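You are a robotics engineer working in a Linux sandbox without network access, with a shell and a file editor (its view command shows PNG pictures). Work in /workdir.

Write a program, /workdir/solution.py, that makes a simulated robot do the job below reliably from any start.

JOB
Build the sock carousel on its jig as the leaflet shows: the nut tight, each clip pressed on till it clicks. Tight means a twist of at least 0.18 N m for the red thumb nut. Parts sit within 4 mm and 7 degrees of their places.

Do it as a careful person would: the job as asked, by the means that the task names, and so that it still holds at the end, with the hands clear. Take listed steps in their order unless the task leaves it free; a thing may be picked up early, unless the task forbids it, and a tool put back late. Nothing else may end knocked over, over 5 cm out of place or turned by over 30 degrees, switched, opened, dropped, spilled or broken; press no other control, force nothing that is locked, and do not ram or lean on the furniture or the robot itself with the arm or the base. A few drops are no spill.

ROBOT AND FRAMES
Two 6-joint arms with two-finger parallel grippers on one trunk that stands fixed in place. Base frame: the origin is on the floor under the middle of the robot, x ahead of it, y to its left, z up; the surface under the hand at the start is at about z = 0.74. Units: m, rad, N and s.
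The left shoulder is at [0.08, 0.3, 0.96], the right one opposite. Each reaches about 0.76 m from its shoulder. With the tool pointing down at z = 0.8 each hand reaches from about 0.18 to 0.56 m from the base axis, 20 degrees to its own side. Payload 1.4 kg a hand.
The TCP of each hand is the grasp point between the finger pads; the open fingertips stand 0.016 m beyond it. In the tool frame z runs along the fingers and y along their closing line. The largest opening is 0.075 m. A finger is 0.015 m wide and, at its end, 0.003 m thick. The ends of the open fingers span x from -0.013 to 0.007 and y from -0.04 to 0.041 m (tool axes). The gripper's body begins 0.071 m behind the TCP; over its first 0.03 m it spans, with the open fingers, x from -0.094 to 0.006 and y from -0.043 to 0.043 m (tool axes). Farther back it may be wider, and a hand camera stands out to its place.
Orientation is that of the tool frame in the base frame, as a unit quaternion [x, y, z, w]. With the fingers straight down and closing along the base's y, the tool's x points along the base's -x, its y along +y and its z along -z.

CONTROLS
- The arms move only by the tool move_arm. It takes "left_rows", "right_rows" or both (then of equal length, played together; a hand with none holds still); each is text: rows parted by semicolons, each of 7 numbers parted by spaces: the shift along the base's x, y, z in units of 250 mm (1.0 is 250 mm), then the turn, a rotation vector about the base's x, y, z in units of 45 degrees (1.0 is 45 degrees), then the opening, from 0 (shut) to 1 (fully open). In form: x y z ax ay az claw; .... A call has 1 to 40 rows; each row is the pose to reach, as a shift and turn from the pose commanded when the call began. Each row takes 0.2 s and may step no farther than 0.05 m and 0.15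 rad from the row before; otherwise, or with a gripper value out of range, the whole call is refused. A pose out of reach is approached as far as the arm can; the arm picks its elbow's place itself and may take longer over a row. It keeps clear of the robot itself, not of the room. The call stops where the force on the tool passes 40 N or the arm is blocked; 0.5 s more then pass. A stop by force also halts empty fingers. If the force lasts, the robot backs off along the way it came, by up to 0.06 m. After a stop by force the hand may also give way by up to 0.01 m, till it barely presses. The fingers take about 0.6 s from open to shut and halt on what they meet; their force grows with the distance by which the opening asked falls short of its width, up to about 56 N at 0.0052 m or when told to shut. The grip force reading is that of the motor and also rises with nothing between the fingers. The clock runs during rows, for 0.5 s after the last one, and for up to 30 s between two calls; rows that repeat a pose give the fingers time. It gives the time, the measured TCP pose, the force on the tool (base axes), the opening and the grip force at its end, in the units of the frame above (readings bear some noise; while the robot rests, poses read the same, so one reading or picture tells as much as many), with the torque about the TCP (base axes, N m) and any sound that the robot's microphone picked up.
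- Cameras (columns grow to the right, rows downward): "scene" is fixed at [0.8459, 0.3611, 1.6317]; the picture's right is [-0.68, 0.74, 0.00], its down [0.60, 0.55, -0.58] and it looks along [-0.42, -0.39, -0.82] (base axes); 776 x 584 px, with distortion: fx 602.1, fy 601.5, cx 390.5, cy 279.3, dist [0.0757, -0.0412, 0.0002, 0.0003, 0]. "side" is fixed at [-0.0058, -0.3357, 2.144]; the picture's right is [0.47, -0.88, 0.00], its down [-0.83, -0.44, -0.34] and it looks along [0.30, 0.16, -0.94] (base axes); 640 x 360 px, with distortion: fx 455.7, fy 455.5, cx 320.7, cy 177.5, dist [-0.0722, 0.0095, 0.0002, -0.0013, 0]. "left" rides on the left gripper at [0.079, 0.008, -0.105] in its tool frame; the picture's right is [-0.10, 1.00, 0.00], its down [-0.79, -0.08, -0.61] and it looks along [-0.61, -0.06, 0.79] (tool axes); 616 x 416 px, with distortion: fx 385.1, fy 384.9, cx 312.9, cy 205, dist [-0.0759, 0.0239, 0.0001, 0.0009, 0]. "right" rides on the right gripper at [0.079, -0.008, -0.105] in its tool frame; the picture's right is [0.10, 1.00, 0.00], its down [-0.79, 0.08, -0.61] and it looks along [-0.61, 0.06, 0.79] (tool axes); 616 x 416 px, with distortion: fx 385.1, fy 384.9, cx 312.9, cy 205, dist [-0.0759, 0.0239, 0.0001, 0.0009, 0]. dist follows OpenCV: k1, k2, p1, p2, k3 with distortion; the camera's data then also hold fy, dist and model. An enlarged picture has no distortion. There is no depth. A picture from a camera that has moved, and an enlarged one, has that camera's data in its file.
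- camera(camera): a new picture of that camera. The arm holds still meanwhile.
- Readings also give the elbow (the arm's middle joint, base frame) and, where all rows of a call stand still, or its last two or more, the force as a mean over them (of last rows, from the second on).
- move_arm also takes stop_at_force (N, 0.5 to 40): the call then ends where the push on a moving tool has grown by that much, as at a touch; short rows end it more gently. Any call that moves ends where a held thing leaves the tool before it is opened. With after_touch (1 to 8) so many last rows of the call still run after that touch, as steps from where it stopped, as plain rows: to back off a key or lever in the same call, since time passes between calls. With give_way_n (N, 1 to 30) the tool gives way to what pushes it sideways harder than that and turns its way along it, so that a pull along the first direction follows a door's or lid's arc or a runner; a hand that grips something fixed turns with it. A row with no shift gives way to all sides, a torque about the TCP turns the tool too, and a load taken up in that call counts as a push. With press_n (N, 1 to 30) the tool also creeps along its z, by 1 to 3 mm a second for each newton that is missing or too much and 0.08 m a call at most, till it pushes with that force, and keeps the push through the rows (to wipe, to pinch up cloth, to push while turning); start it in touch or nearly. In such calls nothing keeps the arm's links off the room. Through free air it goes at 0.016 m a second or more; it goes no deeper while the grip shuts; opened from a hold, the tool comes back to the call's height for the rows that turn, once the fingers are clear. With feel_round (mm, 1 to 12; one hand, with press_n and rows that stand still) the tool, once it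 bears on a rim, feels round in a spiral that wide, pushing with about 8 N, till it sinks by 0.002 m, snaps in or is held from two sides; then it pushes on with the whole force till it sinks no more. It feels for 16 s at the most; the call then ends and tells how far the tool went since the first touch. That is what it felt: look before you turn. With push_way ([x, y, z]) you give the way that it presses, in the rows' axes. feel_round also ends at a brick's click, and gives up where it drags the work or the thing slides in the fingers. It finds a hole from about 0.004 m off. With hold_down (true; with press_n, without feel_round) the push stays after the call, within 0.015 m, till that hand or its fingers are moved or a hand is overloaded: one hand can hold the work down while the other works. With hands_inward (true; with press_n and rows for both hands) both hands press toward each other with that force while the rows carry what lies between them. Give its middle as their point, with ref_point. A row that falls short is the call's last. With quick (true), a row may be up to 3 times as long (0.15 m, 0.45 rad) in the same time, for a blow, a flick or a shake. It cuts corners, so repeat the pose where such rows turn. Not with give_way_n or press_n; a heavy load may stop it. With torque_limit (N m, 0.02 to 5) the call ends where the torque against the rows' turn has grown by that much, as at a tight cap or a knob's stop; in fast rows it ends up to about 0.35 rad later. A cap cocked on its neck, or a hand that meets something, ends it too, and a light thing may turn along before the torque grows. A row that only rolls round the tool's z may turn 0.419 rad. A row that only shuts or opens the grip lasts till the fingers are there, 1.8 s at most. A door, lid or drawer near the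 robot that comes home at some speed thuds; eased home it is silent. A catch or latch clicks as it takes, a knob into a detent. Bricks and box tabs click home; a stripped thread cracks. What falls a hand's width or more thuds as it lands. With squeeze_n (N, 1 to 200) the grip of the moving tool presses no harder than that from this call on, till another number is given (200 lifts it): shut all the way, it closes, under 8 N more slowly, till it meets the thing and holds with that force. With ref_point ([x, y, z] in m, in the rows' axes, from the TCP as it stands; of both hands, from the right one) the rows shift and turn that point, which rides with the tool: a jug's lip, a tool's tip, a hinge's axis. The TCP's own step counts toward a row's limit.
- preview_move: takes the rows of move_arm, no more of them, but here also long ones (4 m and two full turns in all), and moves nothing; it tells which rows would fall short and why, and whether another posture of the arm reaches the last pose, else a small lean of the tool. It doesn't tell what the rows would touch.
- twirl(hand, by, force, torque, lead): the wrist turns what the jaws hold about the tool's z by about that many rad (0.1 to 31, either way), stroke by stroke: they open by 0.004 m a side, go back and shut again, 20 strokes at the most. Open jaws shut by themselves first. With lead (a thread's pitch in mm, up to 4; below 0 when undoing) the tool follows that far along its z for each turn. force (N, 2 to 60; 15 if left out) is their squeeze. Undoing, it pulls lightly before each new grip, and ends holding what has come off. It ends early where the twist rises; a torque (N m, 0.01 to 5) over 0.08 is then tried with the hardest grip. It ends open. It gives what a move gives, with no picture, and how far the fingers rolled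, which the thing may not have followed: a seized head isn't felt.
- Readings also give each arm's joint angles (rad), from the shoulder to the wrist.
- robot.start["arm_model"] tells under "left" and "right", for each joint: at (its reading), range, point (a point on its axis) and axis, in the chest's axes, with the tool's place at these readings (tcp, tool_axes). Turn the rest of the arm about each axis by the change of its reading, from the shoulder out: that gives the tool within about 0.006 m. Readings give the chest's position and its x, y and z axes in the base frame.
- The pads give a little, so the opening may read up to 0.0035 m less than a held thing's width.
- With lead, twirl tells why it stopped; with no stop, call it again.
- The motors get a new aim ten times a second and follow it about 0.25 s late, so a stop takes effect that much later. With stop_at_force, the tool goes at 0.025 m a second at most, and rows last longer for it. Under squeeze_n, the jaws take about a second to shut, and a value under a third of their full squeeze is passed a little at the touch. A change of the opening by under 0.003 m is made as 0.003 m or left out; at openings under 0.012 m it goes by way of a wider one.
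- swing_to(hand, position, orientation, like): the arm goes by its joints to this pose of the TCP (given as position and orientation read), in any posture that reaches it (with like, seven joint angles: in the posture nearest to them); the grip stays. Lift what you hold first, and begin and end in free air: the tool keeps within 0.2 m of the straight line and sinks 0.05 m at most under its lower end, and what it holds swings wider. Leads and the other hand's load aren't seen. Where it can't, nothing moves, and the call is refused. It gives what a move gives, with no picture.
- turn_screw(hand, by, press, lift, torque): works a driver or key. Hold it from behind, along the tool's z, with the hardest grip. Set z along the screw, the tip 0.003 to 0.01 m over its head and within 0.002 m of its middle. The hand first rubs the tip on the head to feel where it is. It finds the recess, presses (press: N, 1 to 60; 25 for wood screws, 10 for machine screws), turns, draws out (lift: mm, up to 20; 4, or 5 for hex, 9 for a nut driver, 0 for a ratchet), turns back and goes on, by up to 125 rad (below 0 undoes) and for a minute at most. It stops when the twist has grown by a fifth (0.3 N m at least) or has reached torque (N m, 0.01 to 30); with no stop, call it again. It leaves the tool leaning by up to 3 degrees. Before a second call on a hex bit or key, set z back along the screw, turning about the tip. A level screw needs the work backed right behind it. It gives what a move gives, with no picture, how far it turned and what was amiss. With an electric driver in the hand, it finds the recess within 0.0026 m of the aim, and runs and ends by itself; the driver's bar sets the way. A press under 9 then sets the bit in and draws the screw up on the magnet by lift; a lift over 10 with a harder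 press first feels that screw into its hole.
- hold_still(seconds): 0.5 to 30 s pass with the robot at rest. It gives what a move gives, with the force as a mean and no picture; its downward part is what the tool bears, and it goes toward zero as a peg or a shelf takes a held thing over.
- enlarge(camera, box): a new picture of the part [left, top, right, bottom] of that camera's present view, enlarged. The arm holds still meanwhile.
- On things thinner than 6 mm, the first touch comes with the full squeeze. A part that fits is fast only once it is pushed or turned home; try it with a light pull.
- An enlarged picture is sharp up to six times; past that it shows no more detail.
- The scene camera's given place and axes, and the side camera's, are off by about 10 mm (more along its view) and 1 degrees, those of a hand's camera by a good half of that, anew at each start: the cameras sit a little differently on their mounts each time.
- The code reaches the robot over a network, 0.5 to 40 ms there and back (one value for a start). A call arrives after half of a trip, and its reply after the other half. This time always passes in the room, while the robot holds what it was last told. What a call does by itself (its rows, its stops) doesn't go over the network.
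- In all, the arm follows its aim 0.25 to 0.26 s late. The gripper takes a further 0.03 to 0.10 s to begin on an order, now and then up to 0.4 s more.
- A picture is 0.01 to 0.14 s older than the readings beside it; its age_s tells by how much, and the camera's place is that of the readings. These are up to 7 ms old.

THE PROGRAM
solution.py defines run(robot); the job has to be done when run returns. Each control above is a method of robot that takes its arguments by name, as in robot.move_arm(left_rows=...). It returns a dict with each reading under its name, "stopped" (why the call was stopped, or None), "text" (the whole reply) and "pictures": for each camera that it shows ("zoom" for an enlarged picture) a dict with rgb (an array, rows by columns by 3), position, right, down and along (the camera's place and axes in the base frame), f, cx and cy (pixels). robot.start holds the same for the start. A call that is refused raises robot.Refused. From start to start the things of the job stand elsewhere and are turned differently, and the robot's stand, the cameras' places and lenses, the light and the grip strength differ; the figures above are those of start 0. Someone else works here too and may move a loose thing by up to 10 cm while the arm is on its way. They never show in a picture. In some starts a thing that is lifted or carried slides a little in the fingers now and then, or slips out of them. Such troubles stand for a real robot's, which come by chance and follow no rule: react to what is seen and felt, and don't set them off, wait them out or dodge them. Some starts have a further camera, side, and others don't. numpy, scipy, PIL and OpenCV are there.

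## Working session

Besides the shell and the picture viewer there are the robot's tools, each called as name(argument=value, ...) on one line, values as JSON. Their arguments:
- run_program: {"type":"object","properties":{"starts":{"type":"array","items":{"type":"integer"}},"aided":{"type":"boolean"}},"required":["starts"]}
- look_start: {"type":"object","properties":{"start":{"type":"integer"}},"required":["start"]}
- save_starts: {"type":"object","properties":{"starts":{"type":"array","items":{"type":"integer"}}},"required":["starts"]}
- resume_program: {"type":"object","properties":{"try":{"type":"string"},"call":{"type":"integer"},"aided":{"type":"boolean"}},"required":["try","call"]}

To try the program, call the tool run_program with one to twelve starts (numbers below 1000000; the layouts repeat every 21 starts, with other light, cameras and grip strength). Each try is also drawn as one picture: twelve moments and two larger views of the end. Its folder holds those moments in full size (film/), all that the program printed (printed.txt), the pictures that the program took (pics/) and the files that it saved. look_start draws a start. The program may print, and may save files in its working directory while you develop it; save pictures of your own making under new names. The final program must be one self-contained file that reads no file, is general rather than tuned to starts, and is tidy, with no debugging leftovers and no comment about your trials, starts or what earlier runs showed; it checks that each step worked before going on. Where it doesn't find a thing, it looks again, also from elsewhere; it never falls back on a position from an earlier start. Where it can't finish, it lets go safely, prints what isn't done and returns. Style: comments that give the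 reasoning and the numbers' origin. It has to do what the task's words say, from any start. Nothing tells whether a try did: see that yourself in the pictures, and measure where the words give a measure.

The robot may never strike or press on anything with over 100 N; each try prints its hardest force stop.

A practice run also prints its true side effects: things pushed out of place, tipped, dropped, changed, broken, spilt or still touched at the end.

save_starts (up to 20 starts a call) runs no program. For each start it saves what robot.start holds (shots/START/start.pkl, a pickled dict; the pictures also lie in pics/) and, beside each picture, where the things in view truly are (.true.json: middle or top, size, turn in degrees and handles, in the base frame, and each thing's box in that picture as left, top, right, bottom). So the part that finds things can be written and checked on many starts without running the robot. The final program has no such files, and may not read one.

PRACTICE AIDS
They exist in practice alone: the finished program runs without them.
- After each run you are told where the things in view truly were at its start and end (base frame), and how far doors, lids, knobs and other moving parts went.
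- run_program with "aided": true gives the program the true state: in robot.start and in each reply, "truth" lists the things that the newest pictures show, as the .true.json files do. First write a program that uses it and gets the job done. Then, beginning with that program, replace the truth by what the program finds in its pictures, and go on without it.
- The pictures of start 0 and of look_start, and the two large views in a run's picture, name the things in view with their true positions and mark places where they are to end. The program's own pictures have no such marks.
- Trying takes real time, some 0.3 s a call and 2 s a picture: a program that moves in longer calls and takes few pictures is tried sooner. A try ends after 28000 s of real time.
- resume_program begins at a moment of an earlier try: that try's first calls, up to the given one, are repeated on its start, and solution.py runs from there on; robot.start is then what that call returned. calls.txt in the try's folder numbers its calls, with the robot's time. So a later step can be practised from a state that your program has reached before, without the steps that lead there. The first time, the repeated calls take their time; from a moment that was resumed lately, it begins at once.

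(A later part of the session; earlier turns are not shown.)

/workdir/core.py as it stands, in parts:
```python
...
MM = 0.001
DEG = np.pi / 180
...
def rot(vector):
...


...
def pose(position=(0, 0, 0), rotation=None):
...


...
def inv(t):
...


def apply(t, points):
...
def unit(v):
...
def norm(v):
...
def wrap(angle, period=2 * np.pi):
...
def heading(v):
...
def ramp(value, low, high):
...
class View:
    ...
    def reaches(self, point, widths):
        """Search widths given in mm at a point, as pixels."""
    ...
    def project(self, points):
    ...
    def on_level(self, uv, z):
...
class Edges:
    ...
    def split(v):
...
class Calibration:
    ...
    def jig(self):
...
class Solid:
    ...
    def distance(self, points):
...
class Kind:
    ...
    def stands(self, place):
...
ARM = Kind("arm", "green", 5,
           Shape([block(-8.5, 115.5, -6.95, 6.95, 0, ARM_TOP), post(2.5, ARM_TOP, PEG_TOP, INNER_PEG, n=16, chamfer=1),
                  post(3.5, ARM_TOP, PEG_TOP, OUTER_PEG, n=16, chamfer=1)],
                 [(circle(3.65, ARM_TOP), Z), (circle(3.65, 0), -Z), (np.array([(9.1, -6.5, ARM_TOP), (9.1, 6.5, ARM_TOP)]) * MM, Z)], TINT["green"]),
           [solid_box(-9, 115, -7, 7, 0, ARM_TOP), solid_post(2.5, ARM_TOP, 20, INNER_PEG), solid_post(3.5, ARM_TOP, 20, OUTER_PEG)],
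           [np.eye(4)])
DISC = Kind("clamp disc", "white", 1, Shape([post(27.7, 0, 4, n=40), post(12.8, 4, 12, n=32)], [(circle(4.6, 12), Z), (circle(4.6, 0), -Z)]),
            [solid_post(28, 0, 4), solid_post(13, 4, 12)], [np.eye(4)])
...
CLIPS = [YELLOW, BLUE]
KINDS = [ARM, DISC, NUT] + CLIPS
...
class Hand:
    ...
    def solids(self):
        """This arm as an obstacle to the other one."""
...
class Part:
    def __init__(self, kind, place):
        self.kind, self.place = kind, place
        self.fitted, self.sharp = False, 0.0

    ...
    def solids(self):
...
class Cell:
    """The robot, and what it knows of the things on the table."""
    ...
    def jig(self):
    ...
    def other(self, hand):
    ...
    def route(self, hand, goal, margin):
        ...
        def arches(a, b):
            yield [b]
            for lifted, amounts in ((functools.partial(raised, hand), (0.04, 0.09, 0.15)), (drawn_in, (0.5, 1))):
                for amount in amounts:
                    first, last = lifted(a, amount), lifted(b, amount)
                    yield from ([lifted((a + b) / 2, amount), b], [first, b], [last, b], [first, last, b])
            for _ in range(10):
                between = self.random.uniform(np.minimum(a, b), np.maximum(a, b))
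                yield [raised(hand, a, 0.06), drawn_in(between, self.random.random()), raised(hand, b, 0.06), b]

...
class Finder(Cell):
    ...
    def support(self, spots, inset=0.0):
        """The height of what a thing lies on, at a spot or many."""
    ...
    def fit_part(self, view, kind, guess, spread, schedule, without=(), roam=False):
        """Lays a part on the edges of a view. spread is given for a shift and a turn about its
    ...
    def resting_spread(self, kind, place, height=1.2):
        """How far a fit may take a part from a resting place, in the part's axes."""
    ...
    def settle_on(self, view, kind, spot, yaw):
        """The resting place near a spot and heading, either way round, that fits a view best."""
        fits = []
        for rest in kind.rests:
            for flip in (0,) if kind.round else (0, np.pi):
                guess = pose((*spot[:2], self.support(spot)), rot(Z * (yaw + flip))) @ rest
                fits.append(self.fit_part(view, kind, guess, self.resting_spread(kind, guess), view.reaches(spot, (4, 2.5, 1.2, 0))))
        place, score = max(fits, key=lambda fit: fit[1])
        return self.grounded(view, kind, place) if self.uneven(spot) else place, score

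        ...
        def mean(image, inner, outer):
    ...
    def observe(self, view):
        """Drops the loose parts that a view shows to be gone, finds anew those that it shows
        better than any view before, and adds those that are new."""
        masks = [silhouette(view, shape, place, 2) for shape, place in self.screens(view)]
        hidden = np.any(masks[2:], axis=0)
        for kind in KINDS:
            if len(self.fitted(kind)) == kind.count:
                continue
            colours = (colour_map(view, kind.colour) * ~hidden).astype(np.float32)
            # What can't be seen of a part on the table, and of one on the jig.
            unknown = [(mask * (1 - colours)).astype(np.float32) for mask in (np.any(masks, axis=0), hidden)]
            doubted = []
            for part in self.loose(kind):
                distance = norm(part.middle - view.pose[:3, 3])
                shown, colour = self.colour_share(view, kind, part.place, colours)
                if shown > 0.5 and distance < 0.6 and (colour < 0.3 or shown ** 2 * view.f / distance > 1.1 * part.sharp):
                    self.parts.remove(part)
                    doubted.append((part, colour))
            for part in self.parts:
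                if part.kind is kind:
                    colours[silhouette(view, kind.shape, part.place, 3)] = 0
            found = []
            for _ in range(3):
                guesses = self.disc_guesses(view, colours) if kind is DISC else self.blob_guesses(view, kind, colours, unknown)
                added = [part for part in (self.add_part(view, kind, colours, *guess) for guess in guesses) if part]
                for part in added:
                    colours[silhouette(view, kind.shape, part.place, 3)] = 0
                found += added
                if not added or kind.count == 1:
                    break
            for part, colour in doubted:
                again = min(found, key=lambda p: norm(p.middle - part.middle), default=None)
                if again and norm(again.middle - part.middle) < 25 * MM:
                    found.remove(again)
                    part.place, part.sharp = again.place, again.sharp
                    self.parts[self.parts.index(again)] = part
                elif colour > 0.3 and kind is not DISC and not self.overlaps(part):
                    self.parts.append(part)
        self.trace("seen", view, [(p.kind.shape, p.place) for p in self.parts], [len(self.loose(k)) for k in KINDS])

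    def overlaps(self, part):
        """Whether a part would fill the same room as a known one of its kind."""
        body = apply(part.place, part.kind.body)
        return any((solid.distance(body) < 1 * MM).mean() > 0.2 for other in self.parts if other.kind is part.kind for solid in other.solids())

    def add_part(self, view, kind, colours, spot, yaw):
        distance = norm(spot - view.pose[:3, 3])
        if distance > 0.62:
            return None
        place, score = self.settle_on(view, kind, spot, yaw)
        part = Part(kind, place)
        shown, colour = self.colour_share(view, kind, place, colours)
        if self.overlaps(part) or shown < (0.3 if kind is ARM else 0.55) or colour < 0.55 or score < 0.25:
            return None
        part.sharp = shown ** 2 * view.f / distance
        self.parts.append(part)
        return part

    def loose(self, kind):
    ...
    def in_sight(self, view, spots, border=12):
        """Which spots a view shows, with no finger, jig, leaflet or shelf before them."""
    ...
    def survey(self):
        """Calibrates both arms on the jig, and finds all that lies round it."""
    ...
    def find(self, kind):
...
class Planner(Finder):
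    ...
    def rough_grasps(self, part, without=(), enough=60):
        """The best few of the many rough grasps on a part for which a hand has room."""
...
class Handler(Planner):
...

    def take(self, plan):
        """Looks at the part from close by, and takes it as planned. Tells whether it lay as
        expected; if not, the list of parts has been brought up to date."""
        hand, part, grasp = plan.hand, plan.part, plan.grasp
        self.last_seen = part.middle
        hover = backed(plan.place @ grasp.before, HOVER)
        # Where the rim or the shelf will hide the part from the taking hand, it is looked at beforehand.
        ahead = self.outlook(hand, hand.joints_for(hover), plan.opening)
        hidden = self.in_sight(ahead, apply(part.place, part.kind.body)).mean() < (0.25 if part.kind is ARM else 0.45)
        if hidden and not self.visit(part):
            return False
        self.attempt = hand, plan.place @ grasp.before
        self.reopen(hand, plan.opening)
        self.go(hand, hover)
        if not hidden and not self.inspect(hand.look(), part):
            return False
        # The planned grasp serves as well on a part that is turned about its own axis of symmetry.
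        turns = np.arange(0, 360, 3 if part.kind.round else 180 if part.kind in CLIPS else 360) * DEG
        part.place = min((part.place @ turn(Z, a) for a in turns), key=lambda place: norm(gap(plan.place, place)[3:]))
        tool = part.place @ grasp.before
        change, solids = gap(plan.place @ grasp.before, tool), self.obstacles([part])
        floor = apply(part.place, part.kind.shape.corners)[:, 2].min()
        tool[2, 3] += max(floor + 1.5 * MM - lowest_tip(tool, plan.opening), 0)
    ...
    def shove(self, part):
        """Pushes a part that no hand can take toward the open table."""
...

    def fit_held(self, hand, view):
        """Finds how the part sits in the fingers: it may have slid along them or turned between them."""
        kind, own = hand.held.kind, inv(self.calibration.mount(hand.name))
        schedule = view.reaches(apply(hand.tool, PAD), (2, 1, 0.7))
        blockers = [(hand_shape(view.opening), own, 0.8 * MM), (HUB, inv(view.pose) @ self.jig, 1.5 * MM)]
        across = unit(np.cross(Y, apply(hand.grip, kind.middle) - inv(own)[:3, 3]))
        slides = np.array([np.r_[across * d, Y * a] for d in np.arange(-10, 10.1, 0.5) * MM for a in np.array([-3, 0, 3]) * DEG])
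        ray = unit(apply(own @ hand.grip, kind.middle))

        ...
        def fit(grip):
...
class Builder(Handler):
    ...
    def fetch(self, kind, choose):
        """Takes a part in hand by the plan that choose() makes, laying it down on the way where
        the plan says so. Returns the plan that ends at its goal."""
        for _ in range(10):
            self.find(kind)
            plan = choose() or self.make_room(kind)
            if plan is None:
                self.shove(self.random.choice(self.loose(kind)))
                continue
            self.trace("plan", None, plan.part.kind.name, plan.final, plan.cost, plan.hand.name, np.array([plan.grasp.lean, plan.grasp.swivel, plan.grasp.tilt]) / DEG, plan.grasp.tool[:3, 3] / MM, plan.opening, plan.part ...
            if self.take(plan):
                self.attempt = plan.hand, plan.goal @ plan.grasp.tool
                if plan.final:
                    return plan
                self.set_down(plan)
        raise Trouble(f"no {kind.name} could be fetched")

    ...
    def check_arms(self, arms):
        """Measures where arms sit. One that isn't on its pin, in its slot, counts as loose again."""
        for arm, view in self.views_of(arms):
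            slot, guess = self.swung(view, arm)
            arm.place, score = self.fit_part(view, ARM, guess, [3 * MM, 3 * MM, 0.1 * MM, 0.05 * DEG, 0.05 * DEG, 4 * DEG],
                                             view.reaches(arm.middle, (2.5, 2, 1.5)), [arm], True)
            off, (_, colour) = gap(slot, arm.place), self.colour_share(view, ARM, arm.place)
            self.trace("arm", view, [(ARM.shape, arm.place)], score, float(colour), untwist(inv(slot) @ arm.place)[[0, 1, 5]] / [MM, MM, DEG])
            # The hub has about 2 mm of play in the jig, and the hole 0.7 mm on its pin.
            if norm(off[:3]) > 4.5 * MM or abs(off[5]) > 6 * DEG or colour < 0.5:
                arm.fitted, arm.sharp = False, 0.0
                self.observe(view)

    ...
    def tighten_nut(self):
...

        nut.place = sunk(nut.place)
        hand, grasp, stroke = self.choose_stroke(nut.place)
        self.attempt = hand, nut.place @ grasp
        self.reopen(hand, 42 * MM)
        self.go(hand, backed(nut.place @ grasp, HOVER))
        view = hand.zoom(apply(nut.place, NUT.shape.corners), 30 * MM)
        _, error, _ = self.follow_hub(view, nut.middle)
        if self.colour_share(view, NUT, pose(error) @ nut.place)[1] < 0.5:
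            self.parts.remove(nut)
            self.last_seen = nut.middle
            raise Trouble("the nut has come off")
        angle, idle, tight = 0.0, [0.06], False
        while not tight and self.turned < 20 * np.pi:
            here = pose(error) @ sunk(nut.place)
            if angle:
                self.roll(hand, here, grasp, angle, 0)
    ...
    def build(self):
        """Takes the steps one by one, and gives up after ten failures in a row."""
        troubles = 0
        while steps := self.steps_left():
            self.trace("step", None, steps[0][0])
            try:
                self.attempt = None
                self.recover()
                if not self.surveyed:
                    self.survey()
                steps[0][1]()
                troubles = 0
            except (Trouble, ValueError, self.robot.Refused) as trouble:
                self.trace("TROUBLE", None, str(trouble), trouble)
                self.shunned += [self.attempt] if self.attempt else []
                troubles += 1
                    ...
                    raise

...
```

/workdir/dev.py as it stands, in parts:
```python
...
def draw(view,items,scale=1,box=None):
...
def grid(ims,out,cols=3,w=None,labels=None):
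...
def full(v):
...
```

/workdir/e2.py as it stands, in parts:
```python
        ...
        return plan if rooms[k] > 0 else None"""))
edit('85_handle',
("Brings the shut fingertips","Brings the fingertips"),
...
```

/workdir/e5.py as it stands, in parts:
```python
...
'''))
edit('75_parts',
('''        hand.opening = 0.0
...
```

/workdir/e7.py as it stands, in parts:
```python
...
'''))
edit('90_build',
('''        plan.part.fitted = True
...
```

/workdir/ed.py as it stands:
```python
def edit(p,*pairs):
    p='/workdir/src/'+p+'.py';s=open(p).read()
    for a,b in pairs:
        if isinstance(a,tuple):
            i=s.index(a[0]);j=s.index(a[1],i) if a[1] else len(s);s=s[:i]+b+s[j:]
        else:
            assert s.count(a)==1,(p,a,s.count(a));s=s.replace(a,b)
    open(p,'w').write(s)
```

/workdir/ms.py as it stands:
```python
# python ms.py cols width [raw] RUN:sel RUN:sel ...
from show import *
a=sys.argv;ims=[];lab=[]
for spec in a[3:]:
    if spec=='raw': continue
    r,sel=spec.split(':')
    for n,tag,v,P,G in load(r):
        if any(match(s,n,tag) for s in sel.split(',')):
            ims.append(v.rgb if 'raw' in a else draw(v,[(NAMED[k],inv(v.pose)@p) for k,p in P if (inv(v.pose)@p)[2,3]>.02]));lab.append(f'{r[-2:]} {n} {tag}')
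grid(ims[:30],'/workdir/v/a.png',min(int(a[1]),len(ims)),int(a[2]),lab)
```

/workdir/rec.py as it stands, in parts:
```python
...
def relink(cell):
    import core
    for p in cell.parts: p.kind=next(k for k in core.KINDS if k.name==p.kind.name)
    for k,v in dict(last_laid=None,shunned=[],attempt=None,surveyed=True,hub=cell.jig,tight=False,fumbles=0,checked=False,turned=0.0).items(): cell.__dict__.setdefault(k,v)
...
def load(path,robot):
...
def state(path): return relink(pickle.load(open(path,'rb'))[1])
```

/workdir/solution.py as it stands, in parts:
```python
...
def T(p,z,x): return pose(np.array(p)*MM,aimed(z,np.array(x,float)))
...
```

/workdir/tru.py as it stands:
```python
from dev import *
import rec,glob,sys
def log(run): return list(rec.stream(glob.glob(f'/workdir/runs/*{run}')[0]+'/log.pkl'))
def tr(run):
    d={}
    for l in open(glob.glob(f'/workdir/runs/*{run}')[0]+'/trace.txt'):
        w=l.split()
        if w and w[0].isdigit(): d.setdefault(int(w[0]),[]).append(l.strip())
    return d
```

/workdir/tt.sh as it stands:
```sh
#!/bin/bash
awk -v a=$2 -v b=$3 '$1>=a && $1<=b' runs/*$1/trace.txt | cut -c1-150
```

View /workdir/v/a.png

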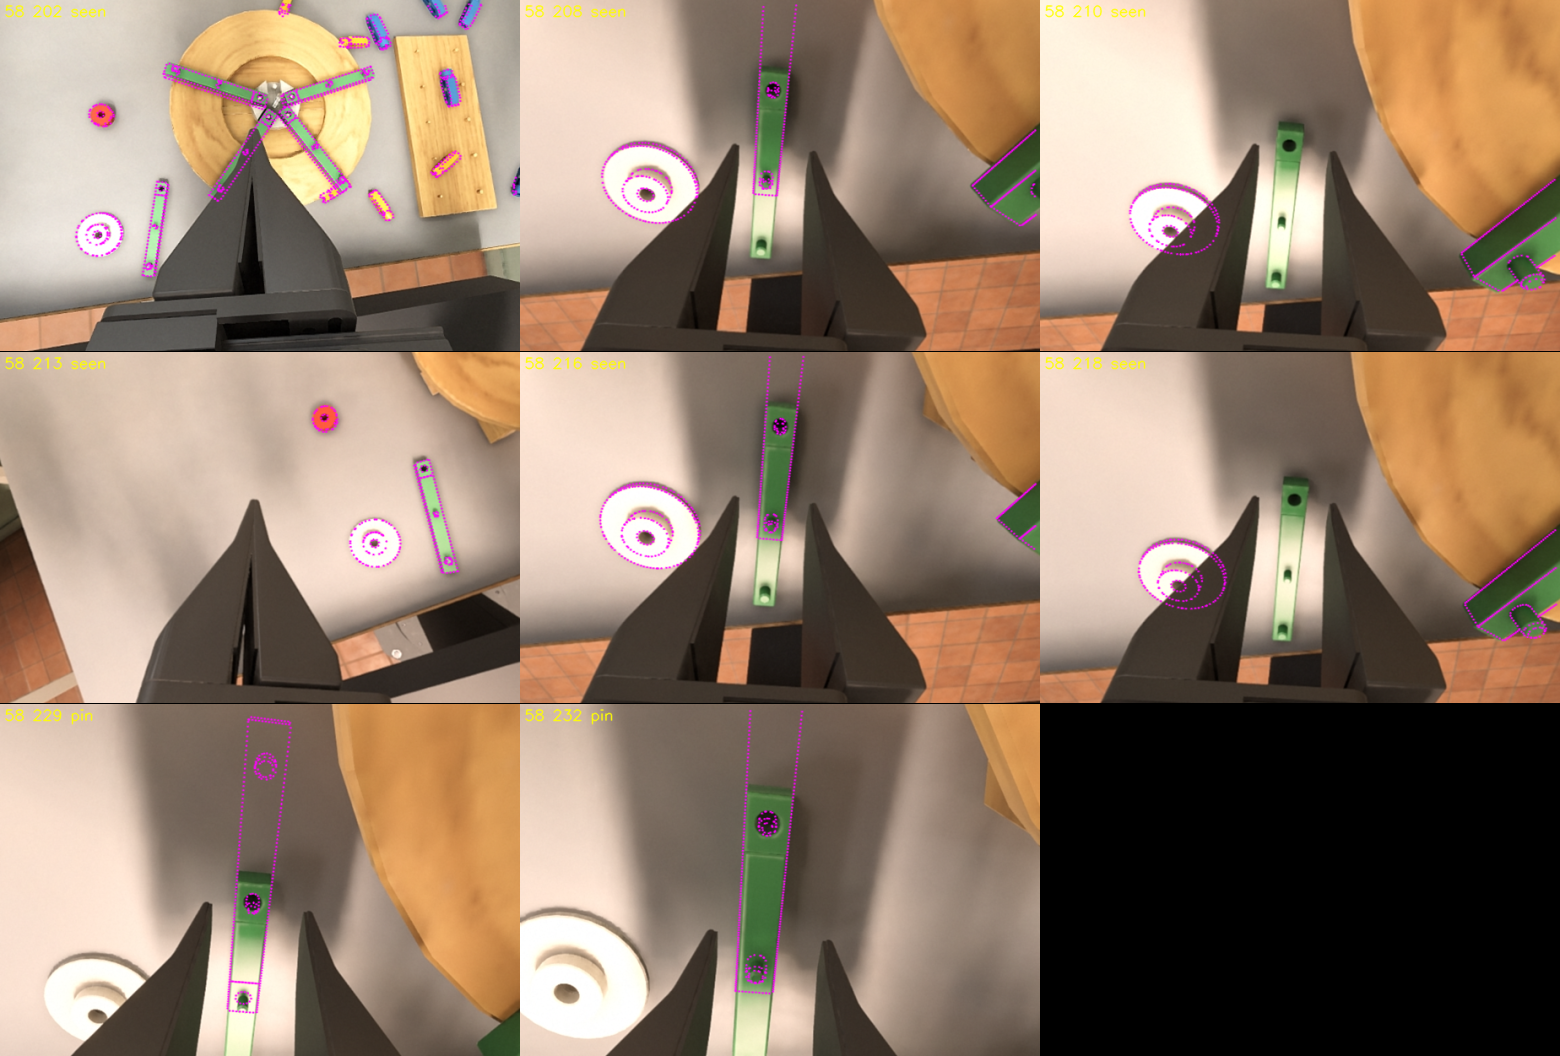

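```bash
cd /workdir && cat > e3.py <<'EOF'
from ed import edit
edit('70_cell',("self.fitted, self.sharp = False, 0.0","""# sharp is the scale of the best picture of it so far, and score how well its edges fitted there.
        self.fitted, self.sharp, self.score = False, 0.0, 0.0"""))
edit('75_parts',
('''        place, score = max(fits, key=lambda fit: fit[1])
        return self.grounded''','''        if kind in CLIPS and self.tight:
            # Clips stand only where they have been stood up, so that takes a clearly better fit.
            middle = view.on_level(view.project(spot + apply(kind.rests[0], kind.middle)[2] * Z), self.support(spot) + kind.middle[2])
            for angle in np.arange(0, 180, 45) * DEG:
                guess = pose(middle, rot(Z * angle)) @ pose(-kind.middle)
                place, score = self.fit_part(view, kind, guess, self.resting_spread(kind, guess), view.reaches(spot, (4, 2.5, 1.2, 0)), roam=True)
                fits.append((place, score - 0.1))
        place, score = max(fits, key=lambda fit: fit[1])
        return self.grounded'''),
('''            # What can't be seen of a part on the table, and of one on the jig.
            unknown = [(mask * (1 - colours)).astype(np.float32) for mask in (np.any(masks, axis=0), hidden)]
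''','''            # An arm's flat top mirrors the lamps, and from a brightness of about 180 on it shows no colour.
            glare = (ramp(view.tones[..., 0], np.log(170), np.log(200)) * (1 - colours) * (kind is ARM)).astype(np.float32)
            # What can't be seen of a part on the table, and of one on the jig.
            unknown = [np.maximum(mask * (1 - colours), glare).astype(np.float32) for mask in (np.any(masks, axis=0), hidden)]
'''),
("self.add_part(view, kind, colours, *guess)","self.add_part(view, kind, colours + 0.5 * glare, *guess)"),
(('''            for part, colour in doubted:
                again''','''        self.trace("seen"'''),'''            for part, colour in doubted:
                self.reconsider(view, part, colour, found)
'''),
(('    def overlaps(','    def add_part('),'''    def reconsider(self, view, part, colour, found):
        """Puts a doubted part back on the list if the view bears it out. Glare and deep shadow spoil its
        colour but not its edges; so those decide between its old place and that of a part just found there."""
        kind = part.kind
        place, score = self.fit_part(view, kind, part.place, self.resting_spread(kind, part.place), view.reaches(part.middle, (4, 2.5, 1.2, 0)))
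        rivals = [other for other in found if norm(other.middle - part.middle) < 25 * MM or self.overlaps(part, [other])]
        if rival := min(rivals, key=lambda other: norm(other.middle - part.middle), default=None):
            found.remove(rival)
            self.parts[self.parts.index(rival)] = part
            part.place, part.sharp = (place, part.sharp) if score > rival.score + 0.04 else (rival.place, rival.sharp)
        elif (score > 0.35 or colour > 0.3 and kind is not DISC) and not self.overlaps(part, self.parts):
            self.parts.append(part)

    @staticmethod
    def overlaps(part, others):
        """Whether a part would fill the same room as another of its kind."""
        body = apply(part.place, part.kind.body)
        return any((solid.distance(body) < 1 * MM).mean() > 0.2 for other in others if other.kind is part.kind for solid in other.solids())

'''),
("if self.overlaps(part) or shown","if self.overlaps(part, self.parts) or shown"),
("        part.sharp = shown ** 2 * view.f / distance\n","        part.sharp, part.score = shown ** 2 * view.f / distance, score\n"))
edit('85_handle',
('''    def take(self, plan):
        """Looks at the part from close by, and takes it as planned. Tells whether it lay as
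        expected; if not, the list of parts has been brought up to date."""''','''    def take(self, plan, from_above):
        """Looks at the part from close by, or else from above, and takes it as planned. Tells whether
        it lay as expected; if not, the list of parts has been brought up to date."""'''),
('''        hidden = self.in_sight(ahead, apply(part.place, part.kind.body)).mean() < (0.25 if part.kind is ARM else 0.45)
        if hidden and not''','''        from_above |= self.in_sight(ahead, apply(part.place, part.kind.body)).mean() < (0.25 if part.kind is ARM else 0.45)
        if from_above and not'''),
("if not hidden and not self.inspect","if not from_above and not self.inspect"),
('''    def fit_held(''','''    def bring_out(self):
        """Pushes out the parts that lie where no hand can take them, while the jig is empty and leaves most room."""
        for part in list(self.parts):
            with contextlib.suppress(Trouble):
                for _ in range(4):
                    if part not in self.parts or self.rough_grasps(part, self.parts, 1):
                        break
                    self.shove(part)

    def fit_held('''))
edit('90_build',
('''        for _ in range(10):
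            self.find(kind)''','''        for attempt in range(10):
            self.find(kind)'''),
("            if self.take(plan):","            # Where looks from close by keep ending in doubt, the light is bad from there.\n            if self.take(plan, from_above=attempt > 5):"),
("or colour < 0.5:\n                arm.fitted","or colour < 0.5 and score < 0.3:\n                arm.fitted"),
("pose(error) @ nut.place)[1] < 0.5:","pose(error) @ nut.place)[1] < 0.2:"),
("                    self.survey()\n","                    self.survey()\n                    self.bring_out()\n"))
EOF
python e3.py && python build.py && sed -i 's/    for p in cell.parts: p.kind=/    for p in cell.parts: p.__dict__.setdefault("score",0.);p.kind=/' rec.py && cat > a11.py <<'EOF'
# replay observe() on logged views, starting from the list logged just before
from dev import *
import rec,sys,glob,time
from show import load
from tru import log
Cell.trace=lambda *a:None
def replay(r,lo,hi,draw_=False):
    states=sorted((int(f.split('state')[1][:-4]),f) for f in glob.glob(f'runs/{r}/state*.pkl'))
    ims=[];lab=[];cur=None
    for n,tag,v,P,G in load(r):
        if tag!='seen' or not lo<=n<=hi: continue
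        k,f=[s for s in states if s[0]<n][-1]
        if cur is None: cur=k;c=rec.state(f)
        t=time.time();c.observe(full(v))
        print(n,[len(c.loose(k)) for k in KINDS],round(time.time()-t,1),[(p.middle/MM).round().tolist() for p in c.loose(ARM)],[(p.middle/MM).round().tolist() for p in c.parts if not p.fitted and p.kind.stands(p.place)])
        ims.append(draw(v,[(p.kind.shape,inv(v.pose)@p.place) for p in c.parts if (inv(v.pose)@p.place)[2,3]>.02]));lab.append(n)
    grid(ims[:12],'v/a.png',4,400,lab)
replay(sys.argv[1],int(sys.argv[2]),int(sys.argv[3]))
EOF
OMP_NUM_THREADS=1 python a11.py 033_start58 196 247; ./tt.sh 033_start63 905 1024 | grep -v " tap \| more " | cut -c1-140
```

```text
197 [0, 1, 1, 5, 5] 0.2 [] []
202 [1, 1, 1, 5, 5] 0.2 [[283.0, 13.0, 750.0]] []
208 [1, 1, 1, 5, 5] 0.2 [[279.0, 16.0, 751.0]] []
210 [1, 1, 1, 5, 5] 0.1 [[279.0, 16.0, 751.0]] []
213 [1, 1, 1, 5, 5] 0.1 [[279.0, 16.0, 751.0]] []
216 [1, 1, 1, 5, 5] 0.1 [[279.0, 16.0, 751.0]] []
218 [1, 1, 1, 5, 5] 0.1 [[279.0, 16.0, 751.0]] []
222 [1, 1, 1, 5, 5] 0.1 [[279.0, 16.0, 751.0]] []
226 [1, 1, 1, 5, 5] 0.1 [[279.0, 16.0, 751.0]] []
228 [1, 1, 1, 5, 5] 0.1 [[279.0, 16.0, 751.0]] []
231 [1, 1, 1, 5, 5] 0.1 [[279.0, 16.0, 751.0]] []
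234 [1, 1, 1, 5, 5] 0.1 [[279.0, 16.0, 751.0]] []
237 [1, 1, 1, 5, 5] 0.1 [[279.0, 16.0, 751.0]] []
240 [1, 1, 1, 5, 5] 0.1 [[279.0, 16.0, 751.0]] []
244 [1, 1, 1, 5, 5] 0.1 [[279.0, 16.0, 751.0]] []
907 held 0.38 0.38 [ 0.2 -0.1 -0.4  0.2 -0.1 -0. ] 13.8 0.08
907 target 0.44 333 [-0.1  0.7  0.  -0.  -0.1  0.4] [-0.5  1.6 -3.6]
915 TROUBLE the blue clip doesn't go on
915 step fit 3 x blue clip sim 1274 wall 2124 cpu 107
917 held 0.42 0.42 [ 0.1  0.1 -0.4 -0.5 -0.4 -0.6] 13.8 0.08
920 set [ 1.8  2.6  2.5  0.5 -0.3  0.1] 6.045 [0.1 0.2 1.2]
924 plan blue clip True 0.009 right [6. 0. 0.] [ 1.5  0.  37.9] 0.031 [340.  80. 768.] [ 495.8 -216.6  831.2]
928 seen [0, 0, 0, 0, 2]
929 pin [64. 15.] 1.0 1.0 [343.2  82.5 767.8] 57.295
933 take [-0.5 -0.6  0.2  0.7 -0.8  2.4] 0.014 56.4 [0.  0.4 0.5]
938 held 0.46 0.46 [-1.7 -0.2 -0.4 -0.2 -2.7  0. ] 14.0 0.064
938 target 0.46 66 [ 0.9  1.3  0.2 -0.  -0.   0.1] [-0.5  1.5 -3.3]
943 target 0.61 89 [ 0.9  1.4  0.  -0.1 -0.1  0. ] [-0.6  1.5 -3.2]
943 over True [-0.2  1.3  3.3  0.3 -0.4 -0.3]
944 push [ 0.5  0.1 -1.5  0.3 -0.5 -0.4] [0.2 0.5 2.5] 14.0 
945 push [ 0.6 -0.9 -2.  -0.6 -0.8 -0.2] [1.4 1.2 6.6] 14.0 
946 push [ 0.2 -1.4 -2.4 -0.8 -0.9 -0. ] [1.8 2.2 6.8] 14.0 
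947 push [ 0.4 -1.3 -2.8 -0.8 -0.9 -0. ] [-0.3  0.7  9.4] 14.0 
948 push [ 0.7 -1.  -3.2 -0.7 -0.9  0.1] [-1.6  2.1 11.3] 14.0 
949 push [ 0.9 -0.6 -3.3 -0.7 -0.7  0.3] [ 1.4  2.  13. ] 14.0 
950 push [ 0.9 -0.7 -4.  -0.7 -0.7  0.2] [-3.5  0.2 12.5] 14.0 
951   ! None snap
951 push [ 0.4 -0.1 -4.9 -0.4 -0.6  0.2] [-2.3  0.8 16.8] 14.0 snap
956 step fit 2 x blue clip sim 1316 wall 2203 cpu 108
960 seen [0, 0, 0, 0, 1]
961 pin [76. 16. 35. 13.] 1.0 1.0 [ 605.2 -125.8  750.5] -0.594
961 shove right True 0.583 [ 602.3 -152.9  775.5] [ -7.4 -42.2   0. ] [ 0.1  0.7 -0.7]
968 shoved [-1.1  0.9 -9.8] [-1.4  0.3 -0.6]
971 seen [0, 0, 0, 0, 1]
973 seen [0, 0, 0, 0, 1]
974 pin [61. 25. 36. 12.] 1.0 0.943 [ 605.4 -122.8  747. ] -3.406
974 shove right True 0.546 [ 601.6 -147.7  769.6] [ -5.4 -30.8   0. ] [ 0.2  0.8 -0.5]
981 shoved [-0.8  2.3 -8. ] [-0.1 -0.1  0.5]
987 seen [0, 0, 0, 0, 1]
988 pin [62. 32. 30. 10.] 1.0 1.0 [ 608.3 -126.   745.7] -1.583
992 seen [0, 0, 0, 0, 1]
993 pin [65. 19. 29.  7.] 0.883 0.945 [ 605.6 -121.9  746. ] -3.51
993 shove right True 0.61 [ 602.  -147.6  769. ] [ -5.4 -30.7   0. ] [ 0.2  0.8 -0.5]
1000 shoved [ 0.1  1.3 -8.6] [-7.5  1.5  2.1]
1003 seen [0, 0, 0, 0, 1]
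1004 pin [52. 16. 48. 27.] 0.983 0.976 [ 605.8 -125.1  746.5] -3.199
1006 seen [0, 0, 0, 0, 1]
1007 pin [59. 15. 47. 19.] 0.95 0.876 [ 605.7 -126.2  746.9] -2.693
1007 shove right True 0.754 [ 600.3 -159.2  770.8] [ -6.3 -36.    0. ] [ 0.2  0.7 -0.6]
1014 shoved [ -2.2   1.2 -13.7] [-3.9  1.7  0.5]
1017 seen [0, 0, 0, 0, 1]
1018 pin [62. 21. 38.  8.] 1.0 0.962 [ 606.4 -124.9  745.1] -3.287
1021 seen [0, 0, 0, 0, 1]
1022 pin [57. 38. 28. 15.] 1.0 0.753 [ 606.1 -118.6  749.5] -3.127
1024 seen [0, 0, 0, 0, 2]
```

```bash
cd /workdir && ./tt.sh 033_start63 836 915 | cut -c1-140 | head -75; ./tt.sh 033_start63 1024 1066 | grep "seen\|pin\|plan\|take" | cut -c1-140
```

```text
836 step fit 3 x blue clip sim 1180 wall 1950 cpu 102
836 plan blue clip False 0.166 right [6. 0. 0.] [-10.7   0.   41.3] 0.031 [ 482.5 -515.2  746.2] [ 544.  -179.9  820. ]
839 seen [0, 0, 0, 0, 2]
840 pin [79. 27. 33. 23.] 1.0 1.0 [ 482.4 -513.9  749. ] -3.045
844 take [-0.4  1.2  0.5  1.   5.6  4.4] 0.014 55.8 [-1.8  0.9  0.8]
848 held 0.49 0.49 [-0.3 -0.1  0.6  0.4 -0.9 -0.1] 14.0 0.036
851 set [ 1.  -1.5  2.5 -0.  -0.4 -0. ] 6.013 [-0.4  0.3  0.1]
854 plan blue clip True 0.031 right [-18.   0.   0.] [-0.   2.6 37.7] 0.031 [ 544.  -179.9  848. ] [ 492.9 -216.9  831.2]
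856 seen [0, 0, 0, 0, 2]
857 pin [49. 28.] 1.0 0.804 [ 545.8 -181.6  848.5] 57.294
860 take [-1.4  0.5 -0.1  0.5  5.9  5.4] 0.014 56.3 [-0.1 -0.2  1.3]
865 held 0.39 0.39 [ 0.2 -0.3 -0.   0.3 -1.  -0.8] 13.8 0.08
865 target 0.44 349 [ 0.7 -0.6  0.   0.3 -0.3 -0.2] [-0.9  1.8 -4.5]
866 tap [0. 0.] [-1.2  1.3] -0.165 3.8
867 tap [0.2 0. ] [-0.4  1.5] 0.024 3.6
868 tap [0. 0.] [-0.3  1.1] -0.424 4.3
869 tap [ 0.  -0.2] [-0.4  0.3] -0.304 4.0
870 tap [ 0.5 -0.2] [ 1.6 -0.5] -0.114 1.6
871 tap [ 0.2 -0.2] [ 1.  -0.6] -0.205 5.5
875 held 0.36 0.36 [ 0.   0.  -0.4 -0.2 -0.5 -0.5] 13.8 0.08
875 target 0.42 332 [0.1 1.1 0.2 0.  0.  0.7] [-0.5  1.5 -4.7]
876 tap [-1.  -0.5] [-0.2 -1.3] 0.07 1.9
877 tap [0. 0.] [ 0.6 -0.9] 0.541 1.0
878 more [ 1.  -0.9] -0.463 3.0
879 tap [0. 0.] [-1.4 -0.8] -0.43 3.4
880 tap [0.5 0.2] [0.4 1.4] -0.6 1.6
881 tap [0.5 0.2] [1.2 2.1] 0.006 3.4
882 tap [0. 0.] [0.3 1.7] 0.035 3.3
886 held 0.39 0.39 [ 0.2 -0.  -0.4  0.1 -0.3 -0.2] 13.8 0.08
886 target 0.44 328 [0.3 0.7 0.2 0.  0.  0. ] [-0.5  1.5 -4. ]
887 tap [0. 0.] [ 2.8 -1.1] 0.151 2.0
888 tap [-0.2  0. ] [-0.7 -1.8] -0.167 4.2
889 tap [0. 0.] [ 0.7 -1.6] -0.359 0.2
890 more [ 1.  -1.2] -0.349 2.9
891 tap [0. 0.] [ 0.1 -0.4] -0.116 3.8
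892 tap [0.2 0.2] [-0.5  1.5] -0.09 3.0
893 tap [0.2 0.2] [-0.8  1.2] -0.047 3.1
897 held 0.34 0.34 [ 0.1  0.1 -0.4 -0.3 -0.3 -0.1] 13.8 0.08
897 target 0.4 344 [ 0.3  0.6  0.2 -0.   0.1  0.4] [-0.5  1.5 -4. ]
898 tap [1.5 0.5] [ 3.6 -0.3] 0.852 3.2
899 tap [-1.  -0.2] [-1.5 -1.2] 0.532 4.2
900 tap [-0.8  0. ] [-0.4 -1. ] 0.337 3.3
901 tap [-0.8  0. ] [-1.4 -0.9] 0.336 2.7
902 tap [-0.2  0.2] [0.6 0.3] 0.236 2.5
903 tap [-0.8  0. ] [0.4 0. ] 0.111 2.2
907 held 0.38 0.38 [ 0.2 -0.1 -0.4  0.2 -0.1 -0. ] 13.8 0.08
907 target 0.44 333 [-0.1  0.7  0.  -0.  -0.1  0.4] [-0.5  1.6 -3.6]
908 tap [2.  0.5] [ 2.8 -0. ] 0.871 4.4
909 tap [-1.  0.] [ 0.3 -1.1] 0.572 4.9
910 tap [-1.  0.] [-2.8 -1.5] 0.764 3.9
911 tap [-1.  0.] [-0.1 -0.9] 0.781 2.3
912 tap [-1.2  0.2] [-1.5 -0.4] 0.848 4.6
913 tap [-0.8  0.2] [0.5 0. ] 0.196 -0.1
914 more [0.6 0.2] -0.311 3.1
915 TROUBLE the blue clip doesn't go on
915 step fit 3 x blue clip sim 1274 wall 2124 cpu 107
1024 seen [0, 0, 0, 0, 2]
1025 pin [63. 33. 38.  9.] 0.967 0.948 [ 607.2 -124.2  749.1] -3.116
1037 seen [0, 0, 0, 0, 2]
1038 pin [25.  4. 26. 12.] 0.7 0.865 [ 604.7 -132.1  745.5] -2.948
1038 plan blue clip False 0.013 right [-12.   0.   0.] [-11.1  -0.   38.1] 0.031 [406.4 -11.2 828.4] [312.   80.  748.8]
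1041 seen [0, 0, 0, 0, 2]
1041 plan blue clip False 0.013 left [-12.   0.   0.] [-11.1  -0.   38.1] 0.031 [362.8 116.7 747.1] [352.  440.  748.8]
1045 seen [0, 0, 0, 0, 2]
1045 plan blue clip False 1.396 right [-12.   0.   0.] [-11.3   0.   41.3] 0.031 [303.3  66.2 747.1] [ 413.6 -198.1  820. ]
1049 seen [0, 0, 0, 0, 2]
1050 pin [64. 17. 27.  8.] 1.0 0.74 [304.   67.1 749. ] -1.467
1054 take [ 0.6  0.3  1.4  4.1  4.3 -1.9] 0.014 55.9 [-0.3 -0.6  0.6]
1064 plan blue clip True 0.374 right [-30.   0.   0.] [-4.6 -0.  36.9] 0.031 [ 413.6 -198.1  848. ] [510.7  16.8 831.2]
```

```bash
cd /workdir && cat tru.py | head -12; cat > a12.py <<'EOF'
from tru import *
from show import load
r=sys.argv[1];lo,hi=int(sys.argv[2]),int(sys.argv[3]);L={n:o for n,_,_,o in log(r)}
for n,tag,v,P,G in load(r):
    if lo<=n<=hi and tag in('held','target'):
        o=[]
        for k,p in P:
            kind=next((x for x in KINDS if x.name==k),None)
            if not kind or 'truth' not in L[n]: continue
            mid=apply(p,kind.middle);t=sorted([x for x in L[n]['truth'] if kind.colour in x['name'] or k in x['name']],key=lambda x:norm(np.array(x['centre'])-mid))
            if t and norm(np.array(t[0]['centre'])-mid)<.02: t=t[0];o.append((k[:4],((np.array(t['centre'])-mid)/MM).round(1).tolist(),round(wrap(t['yaw']*DEG-heading(p[:3,0]),np.pi/2)/DEG,1),t['tilt']))
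        print(n,tag,o,'ray',unit(apply(P[0][1],[0,0,0])-v.pose[:3,3]).round(2) if tag=='held' else '')
EOF
OMP_NUM_THREADS=1 python a12.py 033_start63 860 945;  OMP_NUM_THREADS=1 python ms.py 3 520 033_start63:held@865-886,target@865-886
```

```text
from dev import *
import rec,glob,sys
def log(run): return list(rec.stream(glob.glob(f'/workdir/runs/*{run}')[0]+'/log.pkl'))
def tr(run):
    d={}
    for l in open(glob.glob(f'/workdir/runs/*{run}')[0]+'/trace.txt'):
        w=l.split()
        if w and w[0].isdigit(): d.setdefault(int(w[0]),[]).append(l.strip())
    return d
865 held [('blue', [-3.1, -0.4, 0.4], np.float64(-0.5), 0)] ray [ 0.69  0.18 -0.71]
865 target [('arm', [-3.0, -0.1, -0.0], np.float64(0.6), 0), ('yell', [-2.5, -0.1, 1.3], np.float64(1.6), 0)] ray 
875 held [('blue', [-2.6, -2.2, -0.5], np.float64(-1.2), 1)] ray [ 0.67  0.17 -0.72]
875 target [('arm', [-2.3, -1.9, -0.2], np.float64(-0.1), 0), ('yell', [-2.8, -2.0, 1.1], np.float64(1.9), 0)] ray 
886 held [('blue', [-2.2, -1.4, -0.9], np.float64(-1.5), 1)] ray [ 0.67  0.17 -0.72]
886 target [('arm', [-2.4, -1.5, -0.2], np.float64(-0.1), 0), ('yell', [-3.0, -1.6, 1.1], np.float64(1.9), 0)] ray 
897 held [('blue', [-1.8, -0.7, -2.0], np.float64(-2.2), 2)] ray [ 0.66  0.16 -0.73]
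897 target [('arm', [-2.9, -1.7, -0.2], np.float64(0.5), 0), ('yell', [-2.4, -1.7, 1.1], np.float64(1.5), 0)] ray 
907 held [('blue', [-1.4, -1.5, -1.7], np.float64(-1.5), 2)] ray [ 0.66  0.16 -0.73]
907 target [('arm', [-2.0, -1.8, -0.0], np.float64(0.1), 0), ('yell', [-2.5, -1.8, 1.3], np.float64(2.1), 0)] ray 
917 held [('blue', [-2.0, 0.8, -2.2], np.float64(-2.1), 2)] ray [ 0.35  0.59 -0.73]
938 held [('blue', [-3.4, -1.1, 0.0], np.float64(0.1), 0)] ray [-0.12  0.41 -0.9 ]
938 target [('arm', [-3.1, -2.5, -0.2], np.float64(0.1), 0), ('yell', [-3.5, -2.5, 1.1], np.float64(2.1), 0)] ray 
943 target [('arm', [-2.9, -2.4, -0.0], np.float64(0.1), 0), ('yell', [-3.4, -2.4, 1.3], np.float64(2.1), 0)] ray 
```

View /workdir/v/a.png

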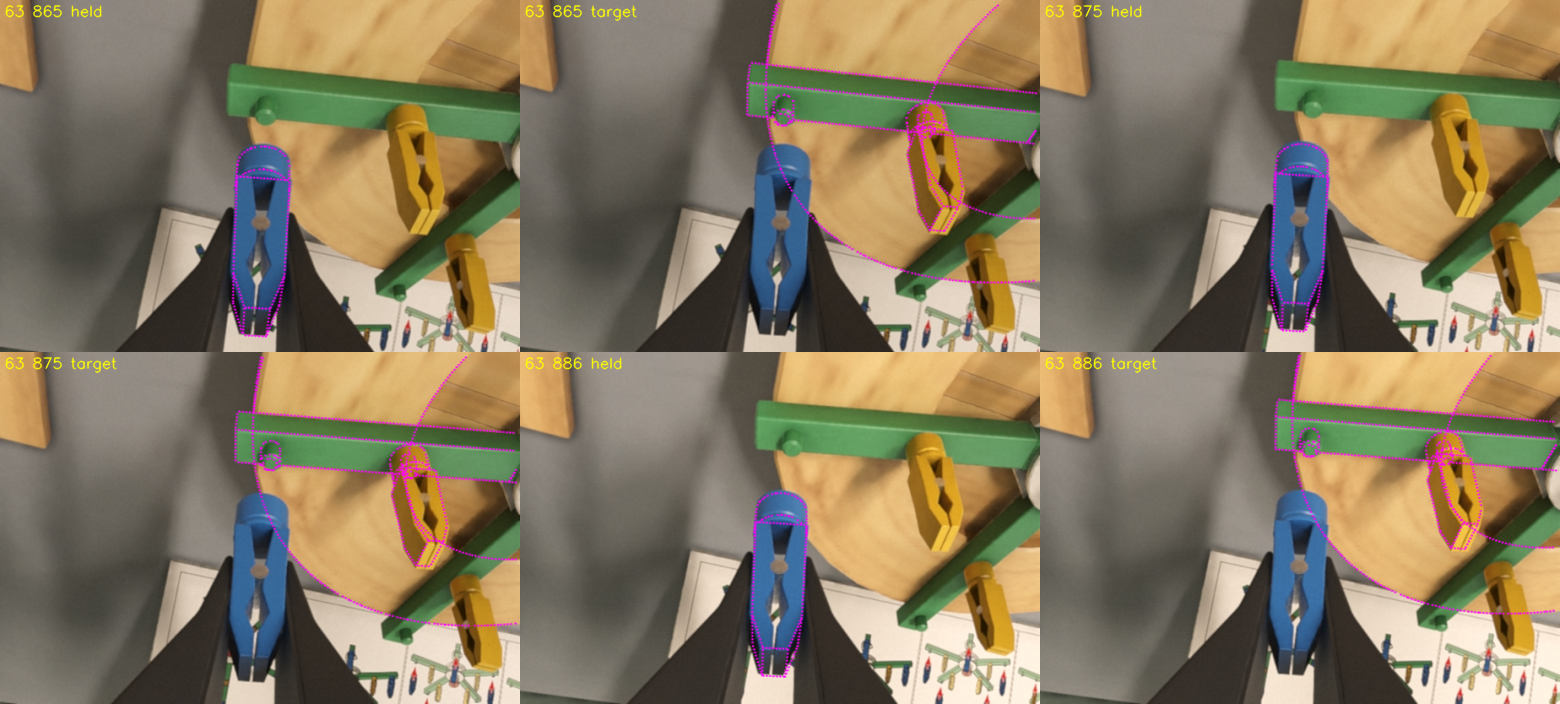

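```bash
cd /workdir && cat > a13.py <<'EOF'
from tru import *
r=sys.argv[1];lo,hi=int(sys.argv[2]),int(sys.argv[3]);L={n:o for n,_,_,o in log(r)};T=tr(r);col=sys.argv[4];along=float(sys.argv[5])
for n in range(lo,hi+1):
    t=L[n].get('truth',[]);h=[x for x in t if col in x['name']]
    if not h: continue
    tcp_=[np.array(L[n][s+'_position']) for s in ('left','right')]
    c=min(h,key=lambda x:min(norm(np.array(x['centre'])-p) for p in tcp_));cc=np.array(c['centre'])
    arms=[x for x in t if 'arm' in x['name']]
    if not arms: continue
    a=min(arms,key=lambda x:norm(np.array(x['centre'])-cc));ac=np.array(a['centre']);d=rot(Z*a['yaw']*DEG)@X;d=d*np.sign(d@(cc-ac))
    print(n,c['centre'],c['yaw'],c['tilt'],'arm',a['centre'],a['yaw'],a['tilt'],'off',((cc-ac-d*along*MM)/MM).round(1),[l[4:60] for l in T.get(n,[]) if ' tap ' in l or ' more ' in l or 'over' in l])
EOF
grep -n "INNER_PEG\b.*=\|^ARM = \|^YELLOW\|^BLUE" -A3 src/45_things.py | head -40; OMP_NUM_THREADS=1 python a13.py 033_start63 864 951 blue 53.5 | cut -c1-200
```

```text
128:INNER_PEG, OUTER_PEG, PEG_TOP = 51.4, 102.6, 20.0
129:ARM = Kind("arm", "green", 5,
130:           Shape([block(-8.5, 115.5, -6.95, 6.95, 0, ARM_TOP), post(2.5, ARM_TOP, PEG_TOP, INNER_PEG, n=16, chamfer=1),
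131-                  post(3.5, ARM_TOP, PEG_TOP, OUTER_PEG, n=16, chamfer=1)],
132-                 [(circle(3.65, ARM_TOP), Z), (circle(3.65, 0), -Z), (np.array([(9.1, -6.5, ARM_TOP), (9.1, 6.5, ARM_TOP)]) * MM, Z)], TINT["green"]),
133-           [solid_box(-9, 115, -7, 7, 0, ARM_TOP), solid_post(2.5, ARM_TOP, 20, INNER_PEG), solid_post(3.5, ARM_TOP, 20, OUTER_PEG)],
--
140:YELLOW = clip_kind("yellow", 47, 6.5, 2.65, 5.85, [(12.9, 6.05), (39.6, 5.0), (47, 2.35)])
141:BLUE = clip_kind("blue", 56, 8.3, 3.7, 7.5, [(12.8, 7.7), (46.3, 6.4), (56, 3.1)])
142-CLIPS = [YELLOW, BLUE]
143-KINDS = [ARM, DISC, NUT] + CLIPS
144-
864 [0.49, -0.217, 0.89] -77.0 0 arm [0.48, -0.17, 0.83] -77.0 0 off [-2.   5.1 60. ] []Traceback (most recent call last):
  File "/workdir/a13.py", line 6, in <module>
    tcp_=[np.array(L[n][s+'_position']) for s in ('left','right')]
                   ~~~~^^^^^^^^^^^^^^^
KeyError: 'left_position'
```

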